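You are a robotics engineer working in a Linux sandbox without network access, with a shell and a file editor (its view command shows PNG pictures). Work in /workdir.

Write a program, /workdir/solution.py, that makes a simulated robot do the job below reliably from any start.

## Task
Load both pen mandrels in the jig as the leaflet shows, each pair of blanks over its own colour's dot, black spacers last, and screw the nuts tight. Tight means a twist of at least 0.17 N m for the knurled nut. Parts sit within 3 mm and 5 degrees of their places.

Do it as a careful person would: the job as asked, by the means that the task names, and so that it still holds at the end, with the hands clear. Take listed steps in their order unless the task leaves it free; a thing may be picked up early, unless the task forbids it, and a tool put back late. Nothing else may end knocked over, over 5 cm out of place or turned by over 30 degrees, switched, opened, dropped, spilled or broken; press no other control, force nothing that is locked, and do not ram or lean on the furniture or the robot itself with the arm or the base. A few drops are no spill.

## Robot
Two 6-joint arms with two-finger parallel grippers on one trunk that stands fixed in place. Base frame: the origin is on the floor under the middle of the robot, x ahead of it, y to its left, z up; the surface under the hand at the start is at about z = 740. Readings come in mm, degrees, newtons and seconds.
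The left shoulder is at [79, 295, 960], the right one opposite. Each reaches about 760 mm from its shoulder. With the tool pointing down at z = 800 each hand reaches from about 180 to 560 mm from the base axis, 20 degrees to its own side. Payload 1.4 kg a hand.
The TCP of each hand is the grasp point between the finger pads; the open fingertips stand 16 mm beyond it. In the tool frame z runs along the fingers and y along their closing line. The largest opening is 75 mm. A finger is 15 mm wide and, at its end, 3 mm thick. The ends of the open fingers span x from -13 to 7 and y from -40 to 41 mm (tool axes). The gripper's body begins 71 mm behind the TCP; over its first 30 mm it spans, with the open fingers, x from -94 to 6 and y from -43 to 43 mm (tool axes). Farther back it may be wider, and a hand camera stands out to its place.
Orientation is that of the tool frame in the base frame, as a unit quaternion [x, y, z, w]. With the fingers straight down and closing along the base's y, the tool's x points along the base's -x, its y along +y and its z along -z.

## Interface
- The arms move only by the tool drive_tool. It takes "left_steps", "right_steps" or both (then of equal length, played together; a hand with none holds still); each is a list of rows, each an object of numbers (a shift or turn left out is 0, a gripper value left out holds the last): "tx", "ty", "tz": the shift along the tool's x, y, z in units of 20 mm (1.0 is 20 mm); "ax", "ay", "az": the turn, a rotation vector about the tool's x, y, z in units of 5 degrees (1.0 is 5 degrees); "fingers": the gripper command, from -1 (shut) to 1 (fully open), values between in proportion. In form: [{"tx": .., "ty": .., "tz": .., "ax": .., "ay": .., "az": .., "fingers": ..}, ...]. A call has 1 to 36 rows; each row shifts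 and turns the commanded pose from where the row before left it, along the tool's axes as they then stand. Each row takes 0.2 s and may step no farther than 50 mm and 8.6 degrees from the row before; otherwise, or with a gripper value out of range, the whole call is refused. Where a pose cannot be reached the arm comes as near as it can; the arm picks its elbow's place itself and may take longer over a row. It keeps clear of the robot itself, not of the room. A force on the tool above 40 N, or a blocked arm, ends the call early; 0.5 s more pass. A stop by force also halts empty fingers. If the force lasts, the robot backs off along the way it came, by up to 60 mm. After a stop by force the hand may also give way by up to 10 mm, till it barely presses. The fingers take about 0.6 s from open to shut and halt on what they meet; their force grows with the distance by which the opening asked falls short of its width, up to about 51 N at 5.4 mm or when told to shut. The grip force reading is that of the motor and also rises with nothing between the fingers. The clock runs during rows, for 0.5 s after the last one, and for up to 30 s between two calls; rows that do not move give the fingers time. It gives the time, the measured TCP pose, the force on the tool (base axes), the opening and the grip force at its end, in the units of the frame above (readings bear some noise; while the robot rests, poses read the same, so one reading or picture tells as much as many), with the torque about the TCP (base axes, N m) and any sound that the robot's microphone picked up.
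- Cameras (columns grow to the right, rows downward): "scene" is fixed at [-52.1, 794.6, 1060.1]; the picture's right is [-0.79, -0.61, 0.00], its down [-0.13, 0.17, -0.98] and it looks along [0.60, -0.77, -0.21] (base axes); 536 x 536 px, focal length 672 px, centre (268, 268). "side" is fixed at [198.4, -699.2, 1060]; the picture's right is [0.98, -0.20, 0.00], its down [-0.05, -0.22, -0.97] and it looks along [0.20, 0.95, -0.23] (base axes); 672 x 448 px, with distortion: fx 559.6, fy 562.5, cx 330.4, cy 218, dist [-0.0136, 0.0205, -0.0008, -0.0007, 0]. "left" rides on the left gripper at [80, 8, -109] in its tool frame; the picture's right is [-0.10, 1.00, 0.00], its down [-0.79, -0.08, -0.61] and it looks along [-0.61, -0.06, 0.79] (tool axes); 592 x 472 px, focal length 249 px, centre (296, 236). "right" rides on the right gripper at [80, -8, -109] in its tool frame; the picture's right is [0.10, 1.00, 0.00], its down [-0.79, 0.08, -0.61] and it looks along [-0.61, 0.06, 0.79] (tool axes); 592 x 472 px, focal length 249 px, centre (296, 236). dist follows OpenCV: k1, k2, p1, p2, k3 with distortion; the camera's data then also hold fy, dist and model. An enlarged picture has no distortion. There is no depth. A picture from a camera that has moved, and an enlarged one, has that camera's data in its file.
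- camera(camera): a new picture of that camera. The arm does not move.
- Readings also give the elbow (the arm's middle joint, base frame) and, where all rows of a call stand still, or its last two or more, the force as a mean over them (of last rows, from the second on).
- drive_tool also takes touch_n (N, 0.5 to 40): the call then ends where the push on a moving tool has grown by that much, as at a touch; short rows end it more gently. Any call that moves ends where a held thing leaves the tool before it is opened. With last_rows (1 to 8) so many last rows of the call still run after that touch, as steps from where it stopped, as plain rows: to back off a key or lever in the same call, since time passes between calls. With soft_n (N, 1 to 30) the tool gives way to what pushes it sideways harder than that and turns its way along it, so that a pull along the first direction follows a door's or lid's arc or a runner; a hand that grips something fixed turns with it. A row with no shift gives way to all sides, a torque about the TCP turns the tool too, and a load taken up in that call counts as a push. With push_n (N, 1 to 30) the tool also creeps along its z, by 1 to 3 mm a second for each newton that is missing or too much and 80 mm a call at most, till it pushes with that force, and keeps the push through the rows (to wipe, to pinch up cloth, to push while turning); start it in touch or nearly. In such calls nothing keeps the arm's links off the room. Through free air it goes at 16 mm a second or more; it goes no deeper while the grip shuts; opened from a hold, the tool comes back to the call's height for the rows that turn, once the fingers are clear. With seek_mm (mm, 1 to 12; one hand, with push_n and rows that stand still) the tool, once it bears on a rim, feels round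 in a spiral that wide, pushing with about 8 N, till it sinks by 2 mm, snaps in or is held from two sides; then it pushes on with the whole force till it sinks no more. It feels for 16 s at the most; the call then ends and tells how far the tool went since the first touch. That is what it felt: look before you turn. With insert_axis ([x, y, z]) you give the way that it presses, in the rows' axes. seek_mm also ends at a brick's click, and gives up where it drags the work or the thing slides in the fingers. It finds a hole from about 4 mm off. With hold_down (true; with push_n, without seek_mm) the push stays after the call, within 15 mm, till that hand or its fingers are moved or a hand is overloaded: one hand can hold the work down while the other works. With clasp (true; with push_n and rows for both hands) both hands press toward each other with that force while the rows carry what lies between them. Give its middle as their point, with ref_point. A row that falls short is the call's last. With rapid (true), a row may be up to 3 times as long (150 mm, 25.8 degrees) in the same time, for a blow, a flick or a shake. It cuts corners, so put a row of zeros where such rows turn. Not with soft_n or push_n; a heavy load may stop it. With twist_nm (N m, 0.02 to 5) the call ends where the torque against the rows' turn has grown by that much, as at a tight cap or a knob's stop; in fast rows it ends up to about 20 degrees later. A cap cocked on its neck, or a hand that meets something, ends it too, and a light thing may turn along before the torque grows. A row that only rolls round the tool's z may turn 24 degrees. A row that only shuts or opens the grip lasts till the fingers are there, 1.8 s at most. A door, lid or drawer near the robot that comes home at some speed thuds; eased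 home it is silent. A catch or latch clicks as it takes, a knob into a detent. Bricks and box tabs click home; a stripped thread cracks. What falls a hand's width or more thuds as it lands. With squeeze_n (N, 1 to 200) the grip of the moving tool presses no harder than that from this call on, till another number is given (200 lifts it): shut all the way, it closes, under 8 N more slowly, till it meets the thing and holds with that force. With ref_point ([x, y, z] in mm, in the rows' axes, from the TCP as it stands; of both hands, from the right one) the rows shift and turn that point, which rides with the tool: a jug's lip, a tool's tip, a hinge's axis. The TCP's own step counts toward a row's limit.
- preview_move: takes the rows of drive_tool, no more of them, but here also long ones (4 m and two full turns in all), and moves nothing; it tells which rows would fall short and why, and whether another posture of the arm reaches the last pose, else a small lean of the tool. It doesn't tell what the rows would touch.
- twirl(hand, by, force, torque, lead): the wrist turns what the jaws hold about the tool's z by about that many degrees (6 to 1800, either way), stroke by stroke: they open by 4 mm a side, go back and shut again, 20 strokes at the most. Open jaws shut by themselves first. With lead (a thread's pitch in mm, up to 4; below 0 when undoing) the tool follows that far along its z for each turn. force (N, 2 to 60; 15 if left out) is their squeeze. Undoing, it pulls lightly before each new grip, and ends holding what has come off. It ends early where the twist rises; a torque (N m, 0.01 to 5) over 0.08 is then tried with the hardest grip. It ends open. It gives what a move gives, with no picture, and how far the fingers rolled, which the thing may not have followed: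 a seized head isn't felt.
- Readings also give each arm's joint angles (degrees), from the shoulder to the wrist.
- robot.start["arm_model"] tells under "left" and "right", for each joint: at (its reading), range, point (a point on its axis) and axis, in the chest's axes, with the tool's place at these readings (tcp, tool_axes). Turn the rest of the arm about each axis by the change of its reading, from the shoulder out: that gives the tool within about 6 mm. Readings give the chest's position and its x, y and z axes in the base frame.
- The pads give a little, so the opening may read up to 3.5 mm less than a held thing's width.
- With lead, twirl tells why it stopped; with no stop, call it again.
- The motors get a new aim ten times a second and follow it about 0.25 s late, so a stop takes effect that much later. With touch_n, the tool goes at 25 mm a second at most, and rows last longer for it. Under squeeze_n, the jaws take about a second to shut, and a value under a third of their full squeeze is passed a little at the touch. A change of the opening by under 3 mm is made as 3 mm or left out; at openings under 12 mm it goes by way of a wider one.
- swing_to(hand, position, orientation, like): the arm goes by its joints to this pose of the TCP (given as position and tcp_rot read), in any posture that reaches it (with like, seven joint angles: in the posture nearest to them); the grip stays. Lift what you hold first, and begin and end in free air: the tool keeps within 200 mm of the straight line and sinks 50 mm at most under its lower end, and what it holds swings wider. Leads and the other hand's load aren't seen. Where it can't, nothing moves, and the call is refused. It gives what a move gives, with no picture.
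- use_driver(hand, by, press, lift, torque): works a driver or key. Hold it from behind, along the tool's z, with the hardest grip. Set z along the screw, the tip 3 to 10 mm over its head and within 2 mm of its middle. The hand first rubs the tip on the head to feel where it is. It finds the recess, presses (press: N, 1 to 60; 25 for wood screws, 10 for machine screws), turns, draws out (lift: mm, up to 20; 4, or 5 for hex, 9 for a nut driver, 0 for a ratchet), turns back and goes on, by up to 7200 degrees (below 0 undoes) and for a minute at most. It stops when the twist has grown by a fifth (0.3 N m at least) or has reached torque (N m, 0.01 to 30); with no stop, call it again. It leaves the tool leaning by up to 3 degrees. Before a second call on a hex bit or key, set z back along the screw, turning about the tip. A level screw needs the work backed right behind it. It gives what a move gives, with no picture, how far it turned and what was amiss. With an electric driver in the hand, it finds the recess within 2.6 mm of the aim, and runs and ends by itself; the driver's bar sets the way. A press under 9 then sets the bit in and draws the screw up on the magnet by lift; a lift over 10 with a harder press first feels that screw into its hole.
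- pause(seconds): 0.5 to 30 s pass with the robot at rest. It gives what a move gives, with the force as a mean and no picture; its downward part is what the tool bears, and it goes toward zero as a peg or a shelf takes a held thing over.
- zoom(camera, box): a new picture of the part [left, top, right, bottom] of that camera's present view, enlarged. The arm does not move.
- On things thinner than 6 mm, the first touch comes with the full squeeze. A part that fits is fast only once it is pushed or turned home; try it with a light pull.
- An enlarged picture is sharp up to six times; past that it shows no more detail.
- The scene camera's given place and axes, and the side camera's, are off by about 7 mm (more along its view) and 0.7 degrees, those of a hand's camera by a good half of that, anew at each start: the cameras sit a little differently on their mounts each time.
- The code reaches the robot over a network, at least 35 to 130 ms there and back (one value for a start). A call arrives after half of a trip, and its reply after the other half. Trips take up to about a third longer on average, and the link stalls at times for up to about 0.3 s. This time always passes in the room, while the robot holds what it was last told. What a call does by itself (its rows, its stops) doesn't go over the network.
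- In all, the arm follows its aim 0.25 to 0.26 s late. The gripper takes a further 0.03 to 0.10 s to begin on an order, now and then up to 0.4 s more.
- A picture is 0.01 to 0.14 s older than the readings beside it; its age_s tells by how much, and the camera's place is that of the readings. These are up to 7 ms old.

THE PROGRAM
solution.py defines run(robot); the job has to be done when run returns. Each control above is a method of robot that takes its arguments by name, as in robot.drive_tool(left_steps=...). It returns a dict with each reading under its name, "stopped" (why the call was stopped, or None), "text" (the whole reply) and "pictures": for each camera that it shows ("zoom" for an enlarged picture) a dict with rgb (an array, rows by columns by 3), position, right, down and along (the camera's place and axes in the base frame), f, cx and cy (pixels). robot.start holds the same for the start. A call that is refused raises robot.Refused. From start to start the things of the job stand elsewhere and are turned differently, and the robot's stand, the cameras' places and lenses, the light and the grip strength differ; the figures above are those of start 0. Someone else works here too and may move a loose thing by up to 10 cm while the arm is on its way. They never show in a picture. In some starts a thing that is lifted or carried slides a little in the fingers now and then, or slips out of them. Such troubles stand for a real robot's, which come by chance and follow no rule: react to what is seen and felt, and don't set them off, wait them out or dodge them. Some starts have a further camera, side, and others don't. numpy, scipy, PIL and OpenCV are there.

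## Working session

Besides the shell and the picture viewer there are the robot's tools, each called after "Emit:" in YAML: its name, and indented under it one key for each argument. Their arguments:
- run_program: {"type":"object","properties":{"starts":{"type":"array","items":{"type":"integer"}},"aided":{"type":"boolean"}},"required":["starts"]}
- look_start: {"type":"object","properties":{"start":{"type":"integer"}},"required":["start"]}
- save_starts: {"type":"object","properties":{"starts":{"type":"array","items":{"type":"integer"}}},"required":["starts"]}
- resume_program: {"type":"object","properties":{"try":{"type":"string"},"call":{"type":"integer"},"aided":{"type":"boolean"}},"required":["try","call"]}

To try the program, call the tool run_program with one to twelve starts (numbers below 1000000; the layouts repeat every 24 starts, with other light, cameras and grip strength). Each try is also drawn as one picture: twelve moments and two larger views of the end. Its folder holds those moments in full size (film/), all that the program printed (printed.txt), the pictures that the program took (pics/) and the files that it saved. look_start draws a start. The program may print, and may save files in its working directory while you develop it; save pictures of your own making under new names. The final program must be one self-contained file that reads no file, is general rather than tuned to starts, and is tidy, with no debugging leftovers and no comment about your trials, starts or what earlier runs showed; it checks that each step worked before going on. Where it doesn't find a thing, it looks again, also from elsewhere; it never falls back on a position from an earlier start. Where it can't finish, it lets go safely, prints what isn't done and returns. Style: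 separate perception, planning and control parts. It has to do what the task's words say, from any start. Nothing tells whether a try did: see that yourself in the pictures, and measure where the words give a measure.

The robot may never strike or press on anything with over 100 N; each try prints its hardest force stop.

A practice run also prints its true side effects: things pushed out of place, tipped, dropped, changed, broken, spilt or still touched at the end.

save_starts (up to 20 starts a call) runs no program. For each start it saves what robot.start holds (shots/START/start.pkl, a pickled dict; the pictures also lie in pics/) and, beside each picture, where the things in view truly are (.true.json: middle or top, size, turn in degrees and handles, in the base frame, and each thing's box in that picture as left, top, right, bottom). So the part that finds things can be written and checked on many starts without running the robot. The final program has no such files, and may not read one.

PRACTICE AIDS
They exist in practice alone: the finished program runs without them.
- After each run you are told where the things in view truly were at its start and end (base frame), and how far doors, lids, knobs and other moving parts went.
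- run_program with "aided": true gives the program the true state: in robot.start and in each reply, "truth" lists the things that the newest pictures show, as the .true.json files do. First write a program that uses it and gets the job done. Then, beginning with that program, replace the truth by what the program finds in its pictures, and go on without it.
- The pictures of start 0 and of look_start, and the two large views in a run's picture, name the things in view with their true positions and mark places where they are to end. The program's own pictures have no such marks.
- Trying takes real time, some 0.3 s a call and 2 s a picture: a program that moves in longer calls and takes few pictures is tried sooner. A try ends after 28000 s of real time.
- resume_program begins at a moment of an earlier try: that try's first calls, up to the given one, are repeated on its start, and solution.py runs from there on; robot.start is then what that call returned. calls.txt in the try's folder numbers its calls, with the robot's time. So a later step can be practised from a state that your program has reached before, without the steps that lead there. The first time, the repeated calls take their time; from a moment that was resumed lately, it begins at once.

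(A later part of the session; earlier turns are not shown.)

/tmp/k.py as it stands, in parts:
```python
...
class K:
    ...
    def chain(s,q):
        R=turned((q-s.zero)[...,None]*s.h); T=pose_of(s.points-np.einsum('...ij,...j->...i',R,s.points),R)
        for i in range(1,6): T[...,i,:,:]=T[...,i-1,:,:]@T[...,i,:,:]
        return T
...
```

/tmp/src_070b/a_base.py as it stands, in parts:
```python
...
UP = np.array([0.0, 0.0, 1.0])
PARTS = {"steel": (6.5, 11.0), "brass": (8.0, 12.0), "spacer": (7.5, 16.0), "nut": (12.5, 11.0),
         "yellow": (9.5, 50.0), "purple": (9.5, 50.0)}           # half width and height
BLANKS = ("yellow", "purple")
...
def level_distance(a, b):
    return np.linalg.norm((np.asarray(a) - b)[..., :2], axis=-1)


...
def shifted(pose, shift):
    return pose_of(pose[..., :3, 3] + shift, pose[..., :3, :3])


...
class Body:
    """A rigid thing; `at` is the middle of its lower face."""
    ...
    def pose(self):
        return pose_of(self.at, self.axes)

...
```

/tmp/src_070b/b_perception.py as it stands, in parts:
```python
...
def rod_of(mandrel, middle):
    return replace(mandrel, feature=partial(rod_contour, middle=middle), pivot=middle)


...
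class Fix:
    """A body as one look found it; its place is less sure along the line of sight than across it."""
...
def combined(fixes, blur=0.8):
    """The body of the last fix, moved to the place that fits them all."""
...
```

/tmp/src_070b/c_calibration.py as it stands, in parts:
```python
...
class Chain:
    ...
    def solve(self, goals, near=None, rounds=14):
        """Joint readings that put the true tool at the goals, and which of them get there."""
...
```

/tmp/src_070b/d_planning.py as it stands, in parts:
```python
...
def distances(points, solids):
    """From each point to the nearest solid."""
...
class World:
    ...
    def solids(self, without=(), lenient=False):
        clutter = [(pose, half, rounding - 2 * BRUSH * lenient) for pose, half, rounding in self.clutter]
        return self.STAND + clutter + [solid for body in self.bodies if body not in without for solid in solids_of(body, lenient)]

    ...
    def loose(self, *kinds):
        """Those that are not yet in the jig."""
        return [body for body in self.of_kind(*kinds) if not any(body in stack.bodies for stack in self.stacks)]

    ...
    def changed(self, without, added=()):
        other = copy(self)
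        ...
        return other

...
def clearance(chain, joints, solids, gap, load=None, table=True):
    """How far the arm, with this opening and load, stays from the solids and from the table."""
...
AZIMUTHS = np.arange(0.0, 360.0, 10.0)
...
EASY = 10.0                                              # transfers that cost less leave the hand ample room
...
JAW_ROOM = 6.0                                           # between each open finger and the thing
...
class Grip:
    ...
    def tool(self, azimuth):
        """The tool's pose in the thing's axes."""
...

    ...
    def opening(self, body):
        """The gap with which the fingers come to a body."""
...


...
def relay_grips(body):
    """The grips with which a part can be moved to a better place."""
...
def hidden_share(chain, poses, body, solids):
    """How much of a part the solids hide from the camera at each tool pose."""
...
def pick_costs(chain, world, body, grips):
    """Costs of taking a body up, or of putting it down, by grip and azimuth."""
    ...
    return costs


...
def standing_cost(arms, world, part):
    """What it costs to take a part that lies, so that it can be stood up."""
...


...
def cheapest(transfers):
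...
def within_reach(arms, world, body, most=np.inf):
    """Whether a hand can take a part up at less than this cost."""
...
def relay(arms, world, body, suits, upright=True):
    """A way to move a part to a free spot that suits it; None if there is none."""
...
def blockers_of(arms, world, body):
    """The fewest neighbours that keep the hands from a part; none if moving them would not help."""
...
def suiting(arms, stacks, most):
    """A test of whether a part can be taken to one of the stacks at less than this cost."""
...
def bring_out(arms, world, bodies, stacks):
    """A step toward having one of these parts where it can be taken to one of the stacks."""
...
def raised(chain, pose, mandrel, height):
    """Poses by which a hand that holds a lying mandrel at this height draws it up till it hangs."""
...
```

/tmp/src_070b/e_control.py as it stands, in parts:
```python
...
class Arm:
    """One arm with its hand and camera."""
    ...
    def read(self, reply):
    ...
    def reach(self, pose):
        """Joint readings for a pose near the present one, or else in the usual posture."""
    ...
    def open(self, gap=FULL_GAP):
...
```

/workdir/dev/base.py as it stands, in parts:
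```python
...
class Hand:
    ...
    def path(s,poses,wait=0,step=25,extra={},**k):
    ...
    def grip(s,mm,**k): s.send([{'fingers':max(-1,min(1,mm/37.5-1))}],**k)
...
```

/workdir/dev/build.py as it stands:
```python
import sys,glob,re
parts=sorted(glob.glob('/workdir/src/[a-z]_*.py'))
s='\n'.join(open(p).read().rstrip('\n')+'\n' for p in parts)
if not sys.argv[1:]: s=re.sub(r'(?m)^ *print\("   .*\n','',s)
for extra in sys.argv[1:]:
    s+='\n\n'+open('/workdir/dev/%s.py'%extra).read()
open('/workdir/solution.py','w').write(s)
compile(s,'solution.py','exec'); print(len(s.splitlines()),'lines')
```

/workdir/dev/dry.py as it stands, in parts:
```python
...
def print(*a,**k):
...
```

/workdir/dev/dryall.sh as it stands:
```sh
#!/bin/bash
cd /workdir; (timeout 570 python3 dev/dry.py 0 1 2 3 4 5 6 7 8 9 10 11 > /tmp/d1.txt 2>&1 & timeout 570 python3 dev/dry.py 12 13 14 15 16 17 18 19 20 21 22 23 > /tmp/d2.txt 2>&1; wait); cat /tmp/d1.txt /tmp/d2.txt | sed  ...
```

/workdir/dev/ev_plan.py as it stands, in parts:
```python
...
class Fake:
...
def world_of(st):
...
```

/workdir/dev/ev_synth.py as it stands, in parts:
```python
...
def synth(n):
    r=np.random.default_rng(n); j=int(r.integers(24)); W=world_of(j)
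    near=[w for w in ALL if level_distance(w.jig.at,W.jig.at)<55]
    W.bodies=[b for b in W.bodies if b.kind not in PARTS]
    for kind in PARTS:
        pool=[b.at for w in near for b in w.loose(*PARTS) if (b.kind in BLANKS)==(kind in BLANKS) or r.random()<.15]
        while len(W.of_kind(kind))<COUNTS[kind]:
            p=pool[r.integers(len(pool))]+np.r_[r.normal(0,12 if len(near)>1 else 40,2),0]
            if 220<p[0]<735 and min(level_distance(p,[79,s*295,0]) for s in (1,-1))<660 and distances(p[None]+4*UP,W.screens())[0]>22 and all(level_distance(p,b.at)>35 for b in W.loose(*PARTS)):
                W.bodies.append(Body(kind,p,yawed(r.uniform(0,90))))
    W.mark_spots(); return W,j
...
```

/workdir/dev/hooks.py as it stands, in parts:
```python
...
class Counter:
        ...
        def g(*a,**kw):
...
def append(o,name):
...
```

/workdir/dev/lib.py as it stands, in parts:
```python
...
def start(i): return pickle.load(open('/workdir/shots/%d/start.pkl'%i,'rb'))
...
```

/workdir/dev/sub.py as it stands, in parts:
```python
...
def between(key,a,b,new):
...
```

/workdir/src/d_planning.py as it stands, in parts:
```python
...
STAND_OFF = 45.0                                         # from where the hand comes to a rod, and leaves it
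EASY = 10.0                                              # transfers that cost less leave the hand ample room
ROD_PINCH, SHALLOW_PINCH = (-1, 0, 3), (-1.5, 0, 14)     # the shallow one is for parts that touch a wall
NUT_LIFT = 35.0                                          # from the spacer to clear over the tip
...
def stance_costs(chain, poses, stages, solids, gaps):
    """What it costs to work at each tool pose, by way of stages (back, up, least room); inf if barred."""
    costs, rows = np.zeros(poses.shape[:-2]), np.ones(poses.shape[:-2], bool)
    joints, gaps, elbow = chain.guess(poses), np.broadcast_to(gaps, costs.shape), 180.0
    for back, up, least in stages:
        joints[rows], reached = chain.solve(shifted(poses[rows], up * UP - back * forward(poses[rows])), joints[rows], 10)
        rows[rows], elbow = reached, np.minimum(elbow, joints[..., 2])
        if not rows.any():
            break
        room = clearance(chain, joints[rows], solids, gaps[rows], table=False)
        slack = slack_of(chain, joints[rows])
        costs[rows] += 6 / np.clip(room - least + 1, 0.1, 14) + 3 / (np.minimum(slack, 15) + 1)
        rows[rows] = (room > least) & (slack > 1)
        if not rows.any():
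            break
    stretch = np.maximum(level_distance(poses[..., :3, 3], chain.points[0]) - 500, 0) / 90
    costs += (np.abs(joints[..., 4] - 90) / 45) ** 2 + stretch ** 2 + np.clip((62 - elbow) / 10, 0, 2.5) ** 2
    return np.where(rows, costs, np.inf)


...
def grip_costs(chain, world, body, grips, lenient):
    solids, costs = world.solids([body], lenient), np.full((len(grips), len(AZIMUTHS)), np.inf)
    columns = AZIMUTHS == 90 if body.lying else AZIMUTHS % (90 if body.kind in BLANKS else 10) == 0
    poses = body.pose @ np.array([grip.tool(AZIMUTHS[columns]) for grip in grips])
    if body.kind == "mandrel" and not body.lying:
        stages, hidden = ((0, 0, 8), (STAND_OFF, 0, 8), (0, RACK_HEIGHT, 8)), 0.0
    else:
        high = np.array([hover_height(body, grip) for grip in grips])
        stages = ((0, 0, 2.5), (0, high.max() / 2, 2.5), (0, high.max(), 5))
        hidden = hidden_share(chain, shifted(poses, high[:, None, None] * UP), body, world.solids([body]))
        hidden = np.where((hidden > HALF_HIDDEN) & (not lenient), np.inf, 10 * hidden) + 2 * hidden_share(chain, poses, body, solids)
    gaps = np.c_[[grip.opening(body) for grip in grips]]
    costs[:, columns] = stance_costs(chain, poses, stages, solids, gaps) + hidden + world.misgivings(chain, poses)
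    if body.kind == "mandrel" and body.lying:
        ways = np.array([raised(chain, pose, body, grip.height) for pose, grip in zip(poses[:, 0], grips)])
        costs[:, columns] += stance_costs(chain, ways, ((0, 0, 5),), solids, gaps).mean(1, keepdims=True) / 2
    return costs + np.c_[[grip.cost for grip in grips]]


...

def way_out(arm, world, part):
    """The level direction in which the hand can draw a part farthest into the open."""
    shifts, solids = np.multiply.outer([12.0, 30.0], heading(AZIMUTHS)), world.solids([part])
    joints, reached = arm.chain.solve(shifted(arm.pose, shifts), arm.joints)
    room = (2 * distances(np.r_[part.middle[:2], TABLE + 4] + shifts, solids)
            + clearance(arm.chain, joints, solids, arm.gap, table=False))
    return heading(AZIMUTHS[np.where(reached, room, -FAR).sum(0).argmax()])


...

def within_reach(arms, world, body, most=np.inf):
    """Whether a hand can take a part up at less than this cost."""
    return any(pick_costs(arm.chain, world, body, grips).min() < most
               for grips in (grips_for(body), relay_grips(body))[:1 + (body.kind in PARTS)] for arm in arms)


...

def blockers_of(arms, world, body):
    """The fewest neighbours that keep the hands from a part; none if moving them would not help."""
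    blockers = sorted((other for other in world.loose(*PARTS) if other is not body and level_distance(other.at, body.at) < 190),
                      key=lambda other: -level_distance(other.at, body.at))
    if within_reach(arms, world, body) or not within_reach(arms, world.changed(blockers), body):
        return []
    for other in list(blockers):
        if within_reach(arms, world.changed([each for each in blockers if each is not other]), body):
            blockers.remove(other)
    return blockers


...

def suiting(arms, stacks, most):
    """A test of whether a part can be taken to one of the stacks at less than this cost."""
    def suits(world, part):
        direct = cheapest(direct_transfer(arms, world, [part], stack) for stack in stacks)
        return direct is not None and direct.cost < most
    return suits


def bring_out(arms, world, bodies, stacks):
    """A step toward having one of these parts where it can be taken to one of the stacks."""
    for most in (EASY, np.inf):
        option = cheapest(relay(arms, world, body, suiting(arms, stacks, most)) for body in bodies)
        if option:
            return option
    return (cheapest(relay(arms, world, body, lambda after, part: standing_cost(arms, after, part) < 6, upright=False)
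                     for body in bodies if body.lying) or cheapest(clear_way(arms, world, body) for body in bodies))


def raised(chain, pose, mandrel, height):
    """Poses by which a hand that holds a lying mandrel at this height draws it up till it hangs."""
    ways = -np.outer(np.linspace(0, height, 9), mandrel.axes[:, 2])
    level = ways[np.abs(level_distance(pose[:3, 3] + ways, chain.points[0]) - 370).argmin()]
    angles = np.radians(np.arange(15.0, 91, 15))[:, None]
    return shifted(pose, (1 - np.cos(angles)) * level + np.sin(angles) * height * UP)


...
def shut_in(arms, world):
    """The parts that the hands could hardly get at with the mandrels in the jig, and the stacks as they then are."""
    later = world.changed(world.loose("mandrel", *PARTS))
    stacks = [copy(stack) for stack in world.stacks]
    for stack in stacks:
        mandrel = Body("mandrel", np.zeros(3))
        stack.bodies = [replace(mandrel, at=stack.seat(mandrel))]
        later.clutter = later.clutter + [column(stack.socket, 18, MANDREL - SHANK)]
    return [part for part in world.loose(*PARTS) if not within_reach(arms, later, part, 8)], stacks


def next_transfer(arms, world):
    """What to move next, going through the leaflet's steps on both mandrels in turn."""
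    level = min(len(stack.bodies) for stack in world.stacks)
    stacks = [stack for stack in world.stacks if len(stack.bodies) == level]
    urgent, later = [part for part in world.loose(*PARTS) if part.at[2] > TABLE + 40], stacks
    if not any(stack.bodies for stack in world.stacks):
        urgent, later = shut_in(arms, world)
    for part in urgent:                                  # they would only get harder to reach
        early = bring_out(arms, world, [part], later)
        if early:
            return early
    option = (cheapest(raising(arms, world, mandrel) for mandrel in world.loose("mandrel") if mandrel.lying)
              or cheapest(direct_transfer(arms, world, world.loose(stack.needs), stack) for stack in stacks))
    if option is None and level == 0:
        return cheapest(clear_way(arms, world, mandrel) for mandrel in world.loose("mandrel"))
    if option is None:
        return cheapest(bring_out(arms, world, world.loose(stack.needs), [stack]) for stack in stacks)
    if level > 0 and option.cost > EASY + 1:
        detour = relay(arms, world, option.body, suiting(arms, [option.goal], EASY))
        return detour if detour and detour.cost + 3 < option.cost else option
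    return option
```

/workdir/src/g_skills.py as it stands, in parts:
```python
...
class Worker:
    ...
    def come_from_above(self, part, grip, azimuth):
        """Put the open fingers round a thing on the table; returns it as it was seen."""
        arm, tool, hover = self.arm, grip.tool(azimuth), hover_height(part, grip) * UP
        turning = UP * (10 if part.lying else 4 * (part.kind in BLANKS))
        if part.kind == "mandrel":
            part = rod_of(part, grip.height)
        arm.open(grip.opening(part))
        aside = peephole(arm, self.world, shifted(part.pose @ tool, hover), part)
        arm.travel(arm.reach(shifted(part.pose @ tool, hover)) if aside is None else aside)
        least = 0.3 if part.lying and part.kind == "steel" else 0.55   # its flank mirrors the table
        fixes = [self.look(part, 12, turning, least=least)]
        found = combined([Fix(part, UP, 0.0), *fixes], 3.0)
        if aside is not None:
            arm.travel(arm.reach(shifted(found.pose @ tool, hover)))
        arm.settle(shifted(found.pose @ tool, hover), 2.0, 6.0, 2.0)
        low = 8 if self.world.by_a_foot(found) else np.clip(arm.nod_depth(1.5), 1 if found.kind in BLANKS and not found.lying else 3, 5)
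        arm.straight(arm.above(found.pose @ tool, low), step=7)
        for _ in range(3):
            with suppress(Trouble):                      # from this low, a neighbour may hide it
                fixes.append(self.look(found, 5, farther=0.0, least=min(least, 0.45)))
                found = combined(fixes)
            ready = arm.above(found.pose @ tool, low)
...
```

```bash
cd /workdir; cat > /tmp/extra.py <<'EOF'
HALF_HIDDEN=2
EOF
(python3 dev/ev_reach.py 14 brass 0 > /tmp/r1.txt & python3 dev/ev_reach.py 14 brass 1 > /tmp/r2.txt; wait); paste /tmp/r1.txt /tmp/r2.txt
cat > /tmp/t.py <<'EOF'
exec(open('/workdir/dev/ev_plan.py').read().split("if __name__")[0])
W=world_of(14); R=Fake(start(14)); arms=[Arm(R,h,W) for h in ('left','right')]
W.bodies=[b for b in W.bodies if b.kind not in PARTS]; HALF_HIDDEN=2
for p in ([628,48],[614,48],[642,25],[665,59],[641,73]):
    b=Body('brass',np.r_[p,740.]); W.bodies.append(b); g=relay_grips(b)
    for a in arms:
        c=pick_costs(a.chain,W,b,g)
        for k in np.argsort(c.ravel())[:3]:
            i,j=np.unravel_index(k,c.shape)
            if c[i,j]<np.inf:
                T=b.pose@g[i].tool(AZIMUTHS[j]); q,_=a.chain.solve(T)
                print(p,a.side,'%.1f'%c[i,j],g[i].tilt,g[i].lean,AZIMUTHS[j],'hid %.2f'%hidden_share(a.chain,shifted(T,26*UP)[None,None],b,W.solids([b]))[0,0],'elbow %.0f'%q[2],'room %.1f'%clearance(a.chain,q,W.solids([b]),28,table=False))
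    W.bodies.pop()
EOF
python3 /tmp/t.py
```

```text
     -100 -75 -50 -25   0  25  50  75 100 125 150 175 200	     -100 -75 -50 -25   0  25  50  75 100 125 150 175 200
 740   .   .   .   .   .   .   .   .   .   .  21  17  16	 740   .   .   .   .   .   .   .   .   .   .  21  17  16
 726  18   .   .   .   .   .   .   .  19  16  14  12  11	 726  18   .   .   .   .   .   .   .  24  16  14  12  11
 712  13  16   .   .   .   .   .  16  13  11  10   8   7	 712  13  16   .   .   .   .   .   .  16  11  10   8   7
 698  10  12  15  18   .  20  15  12  10   8   6   5   5	 698  10  12  15  18   .   .   .  18  11   8   6   5   5
 684   6   8  10  13  17  14  11   9   7   5   4   4   4	 684   6   8  10  13  17   .   .  16   9   5   4   4   4
 670   4   5   7  10  13  12  10   7   4   4   4   3   3	 670   4   5   7  10  13  20   .  11   5   4   4   3   3
 656   4   4   5   7  11  12  11   5   5   4   3   3   3	 656   4   4   5   7  11  18   .   9   5   4   3   3   3
 642   3   4   4   9  11  16  12   8   6   5   4   3   3	 642   3   4   4   9  11  16  18   8   6   5   4   3   3
 628   3   3   4   8  14  23  21  13   8   5   3   3   2	 628   3   3   4   8  14  23  21  13   8   5   4   3   2
 614   3   3   4  13  28   .  27  23  18   9   5   2   2	 614   3   3   4  13  28   .   .  26  18   9   5   2   2
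 600   2   3   9  22  33  32  29  27  27  17   7   2   2	 600   2   3   9  22  33   .   .   .  27  17   7   2   2
[628, 48] left 25.8 32 -10 0.0 hid 1.00 elbow 44 room 2.9
[628, 48] left 25.9 39 -10 310.0 hid 1.00 elbow 30 room 6.5
[628, 48] left 27.4 45 -20 310.0 hid 1.00 elbow 35 room 7.1
[614, 48] left 26.9 25 -20 350.0 hid 1.00 elbow 34 room 5.6
[642, 25] left 18.0 45 10 280.0 hid 0.00 elbow 31 room 2.9
[642, 25] left 19.5 48 0.0 290.0 hid 0.00 elbow 28 room 3.4
[642, 25] right 16.0 45 10 40.0 hid 0.00 elbow 30 room 4.2
[642, 25] right 27.2 45 20 30.0 hid 1.00 elbow 39 room 9.2
[665, 59] left 9.0 45 10 300.0 hid 0.00 elbow 48 room 12.4
[665, 59] left 9.6 45 20 290.0 hid 0.00 elbow 57 room 9.0
[665, 59] left 10.2 45 0 310.0 hid 0.00 elbow 40 room 13.4
[641, 73] left 8.6 45 -10 320.0 hid 0.00 elbow 58 room 3.6
[641, 73] left 9.6 39 0 310.0 hid 0.00 elbow 45 room 3.5
[641, 73] left 9.6 45 -10 310.0 hid 0.00 elbow 46 room 6.8
```

```bash
cd /workdir; python3 - <<'EOF'
import sys; sys.path.insert(0,'/workdir/dev'); from sub import *
sub('d','''        hidden = np.where((hidden > HALF_HIDDEN) & (not lenient), np.inf, 10 * hidden) + 2 * hidden_share(chain, poses, body, solids)
''','''        hidden = 10 * hidden + 6 * (hidden > HALF_HIDDEN) + 2 * hidden_share(chain, poses, body, solids)
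''')
sub('d','''EASY = 10.0                                              # transfers that cost less leave the hand ample room
''','''EASY, RISKY = 10.0, 13.0                                 # costs of transfers that leave the hand ample room, or little
ROOMY = 8.0                                              # the same for a pick alone
''')
sub('d','''    costs += (np.abs(joints[..., 4] - 90) / 45) ** 2 + stretch ** 2 + np.clip((62 - elbow) / 10, 0, 2.5) ** 2
''','''    costs += (np.abs(joints[..., 4] - 90) / 45) ** 2 + stretch ** 2 + np.interp(elbow, [27, 33, 37, 50, 62], [12, 7, 6, 1.4, 0])
''')
sub('d','''def within_reach(arms, world, body, most=np.inf):''','''def within_reach(arms, world, body, most):''')
between('d','def blockers_of(','def suiting(','''def blockers_of(arms, world, body, most):
    """The fewest neighbours that keep the hands from taking a part at less than this cost; none if moving them won't help."""
    blockers = sorted((other for other in world.loose(*PARTS) if other is not body and level_distance(other.at, body.at) < 190),
                      key=lambda other: -level_distance(other.at, body.at))
    if within_reach(arms, world, body, most) or not within_reach(arms, world.changed(blockers), body, most):
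        return []
    for other in list(blockers):
        if within_reach(arms, world.changed([each for each in blockers if each is not other]), body, most):
            blockers.remove(other)
    return blockers


def clear_way(arms, world, body, most, depth=1):
    """A way to move one of those neighbours."""
    blockers = blockers_of(arms, world, body, most)
    option = cheapest(relay(arms, world, other, lambda after, _: within_reach(arms, after.changed(blockers), body, most),
                            upright=not other.lying) for other in blockers)
    return option or cheapest(clear_way(arms, world, other, most, depth - 1) for other in blockers if depth)


''')
between('d','def bring_out(','def raised(','''def bring_out(arms, world, bodies, stacks):
    """A step toward having one of these parts where it can be taken to one of the stacks."""
    def stand_in_the_open(body):
        return (relay(arms, world, body, suiting(arms, stacks, EASY)) or relay(arms, world, body, suiting(arms, stacks, np.inf)))

    def shift(body):
        return body.lying and relay(arms, world, body, lambda after, part: standing_cost(arms, after, part) < 6, upright=False)

    best = None
    for step in (stand_in_the_open, shift, *(partial(clear_way, arms, world, most=most) for most in (ROOMY, RISKY, np.inf))):
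        best = cheapest([best, *map(step, bodies)])
        if best and best.cost < RISKY:
            break
    return best


''')
sub('d','within_reach(arms, later, part, 8)','within_reach(arms, later, part, ROOMY)')
sub('d','''    for part in urgent:                                  # they would only get harder to reach
        early = bring_out(arms, world, [part], later)
        if early:
            return early
''','''    early = bring_out(arms, world, urgent, later)        # they would only get harder to reach
    if early:
        return early
''')
sub('d','clear_way(arms, world, mandrel) for','clear_way(arms, world, mandrel, np.inf) for')
sub('d','''        detour = relay(arms, world, option.body, suiting(arms, [option.goal], EASY))
''','''        detour = cheapest([relay(arms, world, option.body, suiting(arms, [option.goal], EASY)),
                           clear_way(arms, world, option.body, ROOMY)])
''')
sub('/workdir/dev/ev_synth.py',"and all(level_distance(p,b.at)>35","and distances(p[None]+4*UP,W.clutter)[0]>25 and all(level_distance(p,b.at)>35")
EOF
(timeout 570 python3 dev/ev_synth.py 0 52 > /tmp/s1.txt 2>&1 & timeout 570 python3 dev/ev_synth.py 52 104 > /tmp/s2.txt 2>&1; wait); cat /tmp/s1.txt /tmp/s2.txt > /tmp/s_new.txt; wc -l /tmp/s_new.txt; awk '$4>11 || /STUCK/ || !/max/' /tmp/s_new.txt | cut -c1-260
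```

```text
74 /tmp/s_new.txt
9 n18 max 13  [stR39:5 600,-50]............. [spL25l-10:13 561,21]... 30s
10 n18 max 16  [spL45l-10:16 631,54]........ [yeL4:4 377,312]........ 29s
14 n21 max 18  [puL39a45:11 634,128] [brL45l10:14 679,67] [stR45:16 619,-21] [stR45l20:18 728,-180]..... yeL57:10... [yeL52a45:11 661,186]....... 78s
16 n18 max 14  [spL39l-10:14 539,208]........ puL43:10 [yeL32:5 625,253]....... 45s
22 n17 max 12 ......... [yeL45a-22:12 566,41]....... 11s
23 n18 max 13  [stL32:10 637,99] [yeL57:13 730,327]......... yeL57:10...... 18s
61 n18 max 14  [brL45l10:14 679,61]........ puL52:11 [yeL4:4 298,271]....... 21s
62 n20 max 18  [nuL39l-10:18 627,76]..... [yeL57:8 716,334]... [yeL4:5 361,326]... [stR45:5 637,-115]..... 21s
73 n18 max 13  [puR57a45:13 720,-180]............... [nuR4:4 472,-250]. 16s
87 n19 max 39  [brL25l-20:39 627,48]........ [puL39a45:11 637,151]. [yeL52a-22:13 703,321]....... 27s
89 n18 max 12 ..... [puL25:5 493,123].......... [nuL25l-10:12 568,15]. 23s
```

```bash
cd /workdir; python3 - <<'EOF'
import sys; sys.path.insert(0,'/workdir/dev'); from sub import *
sub('d','''def way_out(arm, world, part):''','''def best_opening(arm, world, body, grip, pose):
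    """A standing blank tips over at a touch, so the fingers come to it as wide open as its neighbours allow."""
    more = np.arange(0.0, 17 if body.kind in BLANKS and not body.lying else 1, 4)
    joints = np.tile(arm.reach(pose), (len(more), 1))
    room = clearance(arm.chain, joints, world.solids([body]), grip.opening(body) + more, table=False)
    return grip.opening(body) + more[np.argmin(1 / room.clip(0.1) + 1 / (JAW_ROOM + more / 2))]


def way_out(arm, world, part):''')
sub('g','''        if part.kind == "mandrel":
            part = rod_of(part, grip.height)
        arm.open(grip.opening(part))
''','''        arm.open(best_opening(arm, self.world, part, grip, part.pose @ tool))
        if part.kind == "mandrel":
            part = rod_of(part, grip.height)
''')
sub('g','''        found = combined([Fix(part, UP, 0.0), *fixes], 3.0)
''','''        found = combined([Fix(part, UP, 0.0), *fixes], 3.0)
        part.at, part.axes = found.at, found.axes
''')
EOF
grep -n "def combined" -A22 src/b_perception.py; grep -n "def rod_of" -A6 src/b_perception.py; for s in 139; do grep -E 'squared|seated.*yaw|^  > (yel|pur)' runs/070_start$s/detail.txt | cut -c1-140; done
```

```text
482:def combined(fixes, blur=0.8):
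483-    """The body of the last fix, moved to the place that fits them all."""
484-    weights = np.array([fix.weight(blur * (fix is not fixes[-1])) for fix in fixes])
485-    places = np.array([fix.body.middle for fix in fixes])
486-    trust = np.ones(len(fixes))
487-    for _ in range(4):
488-        place = np.linalg.solve(np.einsum("n,nij->ij", trust, weights), np.einsum("n,nij,nj->i", trust, weights, places))
489-        trust = 1 / (1 + np.einsum("ni,nij,nj->n", places - place, weights, places - place) / 5)
490-    return fixes[-1].body.moved(place - places[-1])
491-
492-
493-# ---- Colours ---------------------------------------------------------------------------
494-
495-def tint(colour):
496-    """Brightness, yellowness and purpleness of a colour given as logarithms over the table's."""
497-    red, green, blue = np.moveaxis(colour, -1, 0)
498-    return (red + green + blue) / 3, (red + green) / 2 - blue, (red + blue) / 2 - green
499-
500-
501-def is_bare(light, yellow, purple):
502-    """Whether a tint is that of the table, lit or in shade."""
503-    return (light > -0.58) & (np.abs(yellow) < 0.17) & (np.abs(purple) < 0.08)
504-
324:def rod_of(mandrel, middle):
325-    return replace(mandrel, feature=partial(rod_contour, middle=middle), pivot=middle)
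326-
327-
328-# ---- Matching contours with pictures ---------------------------------------------------
329-
330-def match(body, view, detail=1, least=0.6):
   seated 0.53 [-0.41 -1.54  1.  ] yaw 10
   seated 0.63 [0.3  1.22 0.54] yaw -0
  > purple [408. 164.] l tilt 48 lean 0.0 askew 0.0 az 270.0 0.0 cost 6.3 purple call 291 see 69 t 475
   seated 0.77 [ 0.61 -0.03  0.31] yaw 4
  > yellow [335. 228.] r tilt 48 lean 0.0 askew 0.0 az 0.0 0.0 cost 7.8 yellow call 331 see 79 t 547
   seated 0.83 [ 2.06 -0.89  0.69] yaw 4
   seated 0.63 [1.14 0.26 0.68] yaw 20
   seated 0.69 [0.19 0.5  0.52] yaw 10
  > yellow [543. 171.] l tilt 15 lean 0 askew 0 az 0.0 0.0 cost 3.8 [350.  80.] call 481 see 118 t 782
  > yellow [351.  80.] r tilt 48 lean 0.0 askew 0.0 az 90.0 0.0 cost 7.2 yellow call 500 see 123 t 817
   seated 0.97 [1.48 0.25 0.24] yaw 4
  > purple [618. 152.] l tilt 39 lean 0 askew 0 az 0.0 270.0 cost 4.9 [ 370. -100.] call 536 see 134 t 881
  > purple [374. -97.] l tilt 48 lean 0.0 askew 0.0 az 0.0 0.0 cost 6.3 purple call 558 see 139 t 931
   seated 0.95 [ 0.65 -1.01  0.93] yaw 5
   seated 0.65 [ 1.5  -0.25  0.45] yaw -1
   seated 0.56 [-0.32  0.47  0.34] yaw 30
   seated 0.73 [-0.91 -0.08  0.89] yaw 0
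   seated 0.68 [-1.66  0.74  0.92] yaw 1
   seated 0.77 [0.87 0.73 0.71] yaw -1
   seated 0.78 [ 0.36 -0.33  0.48] yaw -1
```

```bash
cd /workdir; cd runs/070_start139; ls | grep -v -E '^see_|^setback|^review' | head -20; tail -5 printed.txt | cut -c1-1500; grep -E 'wrench|stroke' detail.txt | tail -50 | cut -c1-160
```

```text
calls.txt
detail.txt
end.png
film
film.png
job.pkl
log.pkl
pics
printed.txt
readings.txt
sees.pkl
solution.py
Both mandrels are loaded and their nuts are tight.
calls 1126 setbacks 0 t 2162 real 1371 [8, 8] [True, True]
   stroke 0 -123 24.5 0.00 over spacer 5.0
   stroke 1 -123 22.8 0.00 over spacer 4.7
   stroke 2 -123 23.8 0.00 over spacer 4.3
   stroke 3 -123 24.1 0.00 over spacer 4.0
   stroke 4 -123 22.8 0.00 over spacer 3.6
   stroke 5 -123 23.8 0.00 over spacer 3.3
   stroke 6 -123 24.1 0.00 over spacer 2.9
   stroke 7 -123 22.8 0.00 over spacer 2.6
   stroke 8 -123 24.1 0.00 over spacer 2.3
   stroke 9 -123 23.8 0.00 over spacer 1.9
   stroke 10 -123 22.8 0.00 over spacer 1.6
   stroke 11 -123 23.8 0.00 over spacer 1.2
   stroke 12 -123 24.1 0.00 over spacer 0.9
   stroke 13 -123 22.8 0.00 over spacer 0.6
   stroke 14 -123 23.8 0.00 over spacer 0.2
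   stroke 15 -123 24.1 0.00 over spacer -0.1
   stroke 16 -123 22.8 0.00 over spacer -0.5
   stroke 17 -73 24.1 0.13 over spacer -0.8
   wrench idle 0.05 [ 0.    0.01 -0.01  0.    0.11  0.15  0.18  0.18  0.19  0.23  0.26  0.24  0.28  0.28  0.29]
   stroke 18 -33 22.4 0.29 over spacer -1.0
   stroke 0 -114 23.8 0.00 over spacer 5.0
   stroke 1 -114 23.8 0.00 over spacer 4.7
   stroke 2 -114 22.8 0.00 over spacer 4.4
   stroke 3 -114 24.1 0.00 over spacer 4.1
   stroke 4 -114 22.8 0.00 over spacer 3.7
   stroke 5 -114 24.1 0.00 over spacer 3.4
   stroke 6 -114 23.5 0.00 over spacer 3.1
   stroke 7 -114 23.8 0.00 over spacer 2.8
   stroke 8 -114 23.8 0.00 over spacer 2.5
   stroke 9 -114 22.8 0.00 over spacer 2.1
   stroke 10 -114 24.1 0.00 over spacer 1.8
   stroke 11 -114 23.1 0.00 over spacer 1.5
   stroke 12 -114 23.8 0.00 over spacer 1.2
   stroke 13 -114 22.8 0.00 over spacer 0.9
   stroke 14 -114 24.1 0.00 over spacer 0.6
   stroke 15 -114 22.8 0.00 over spacer 0.2
   stroke 16 -114 24.1 0.00 over spacer -0.1
   stroke 17 -114 22.8 0.00 over spacer -0.4
   stroke 18 -114 24.1 0.00 over spacer -0.7
   stroke 19 -22 23.1 0.13 over spacer -1.0
   wrench idle 0.02 [0.   0.03 0.03 0.02 0.05 0.1  0.17 0.17 0.18 0.19 0.23 0.22 0.23 0.27 0.26 0.28 0.33]
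   stroke 20 -37 22.4 0.33 over spacer -1.1
```

```bash
cd /workdir; python3 dev/build.py hooks x_full; bash dev/dryall.sh
```

```text
3422 lines
0(1023) 1(1130) 2(1115) 3(1161) 4(1069) 5(1192) 6(1206) 7(1119) 8(1196) 9(1197) 10(1216) 11(1120) 12(1129) 13(1145) 14(1308) 15(1123) 16(1120) 17(1108) 18(1144) 19(1233) 20(1119) 21(1195) 22(1133) 23(1190) 
```

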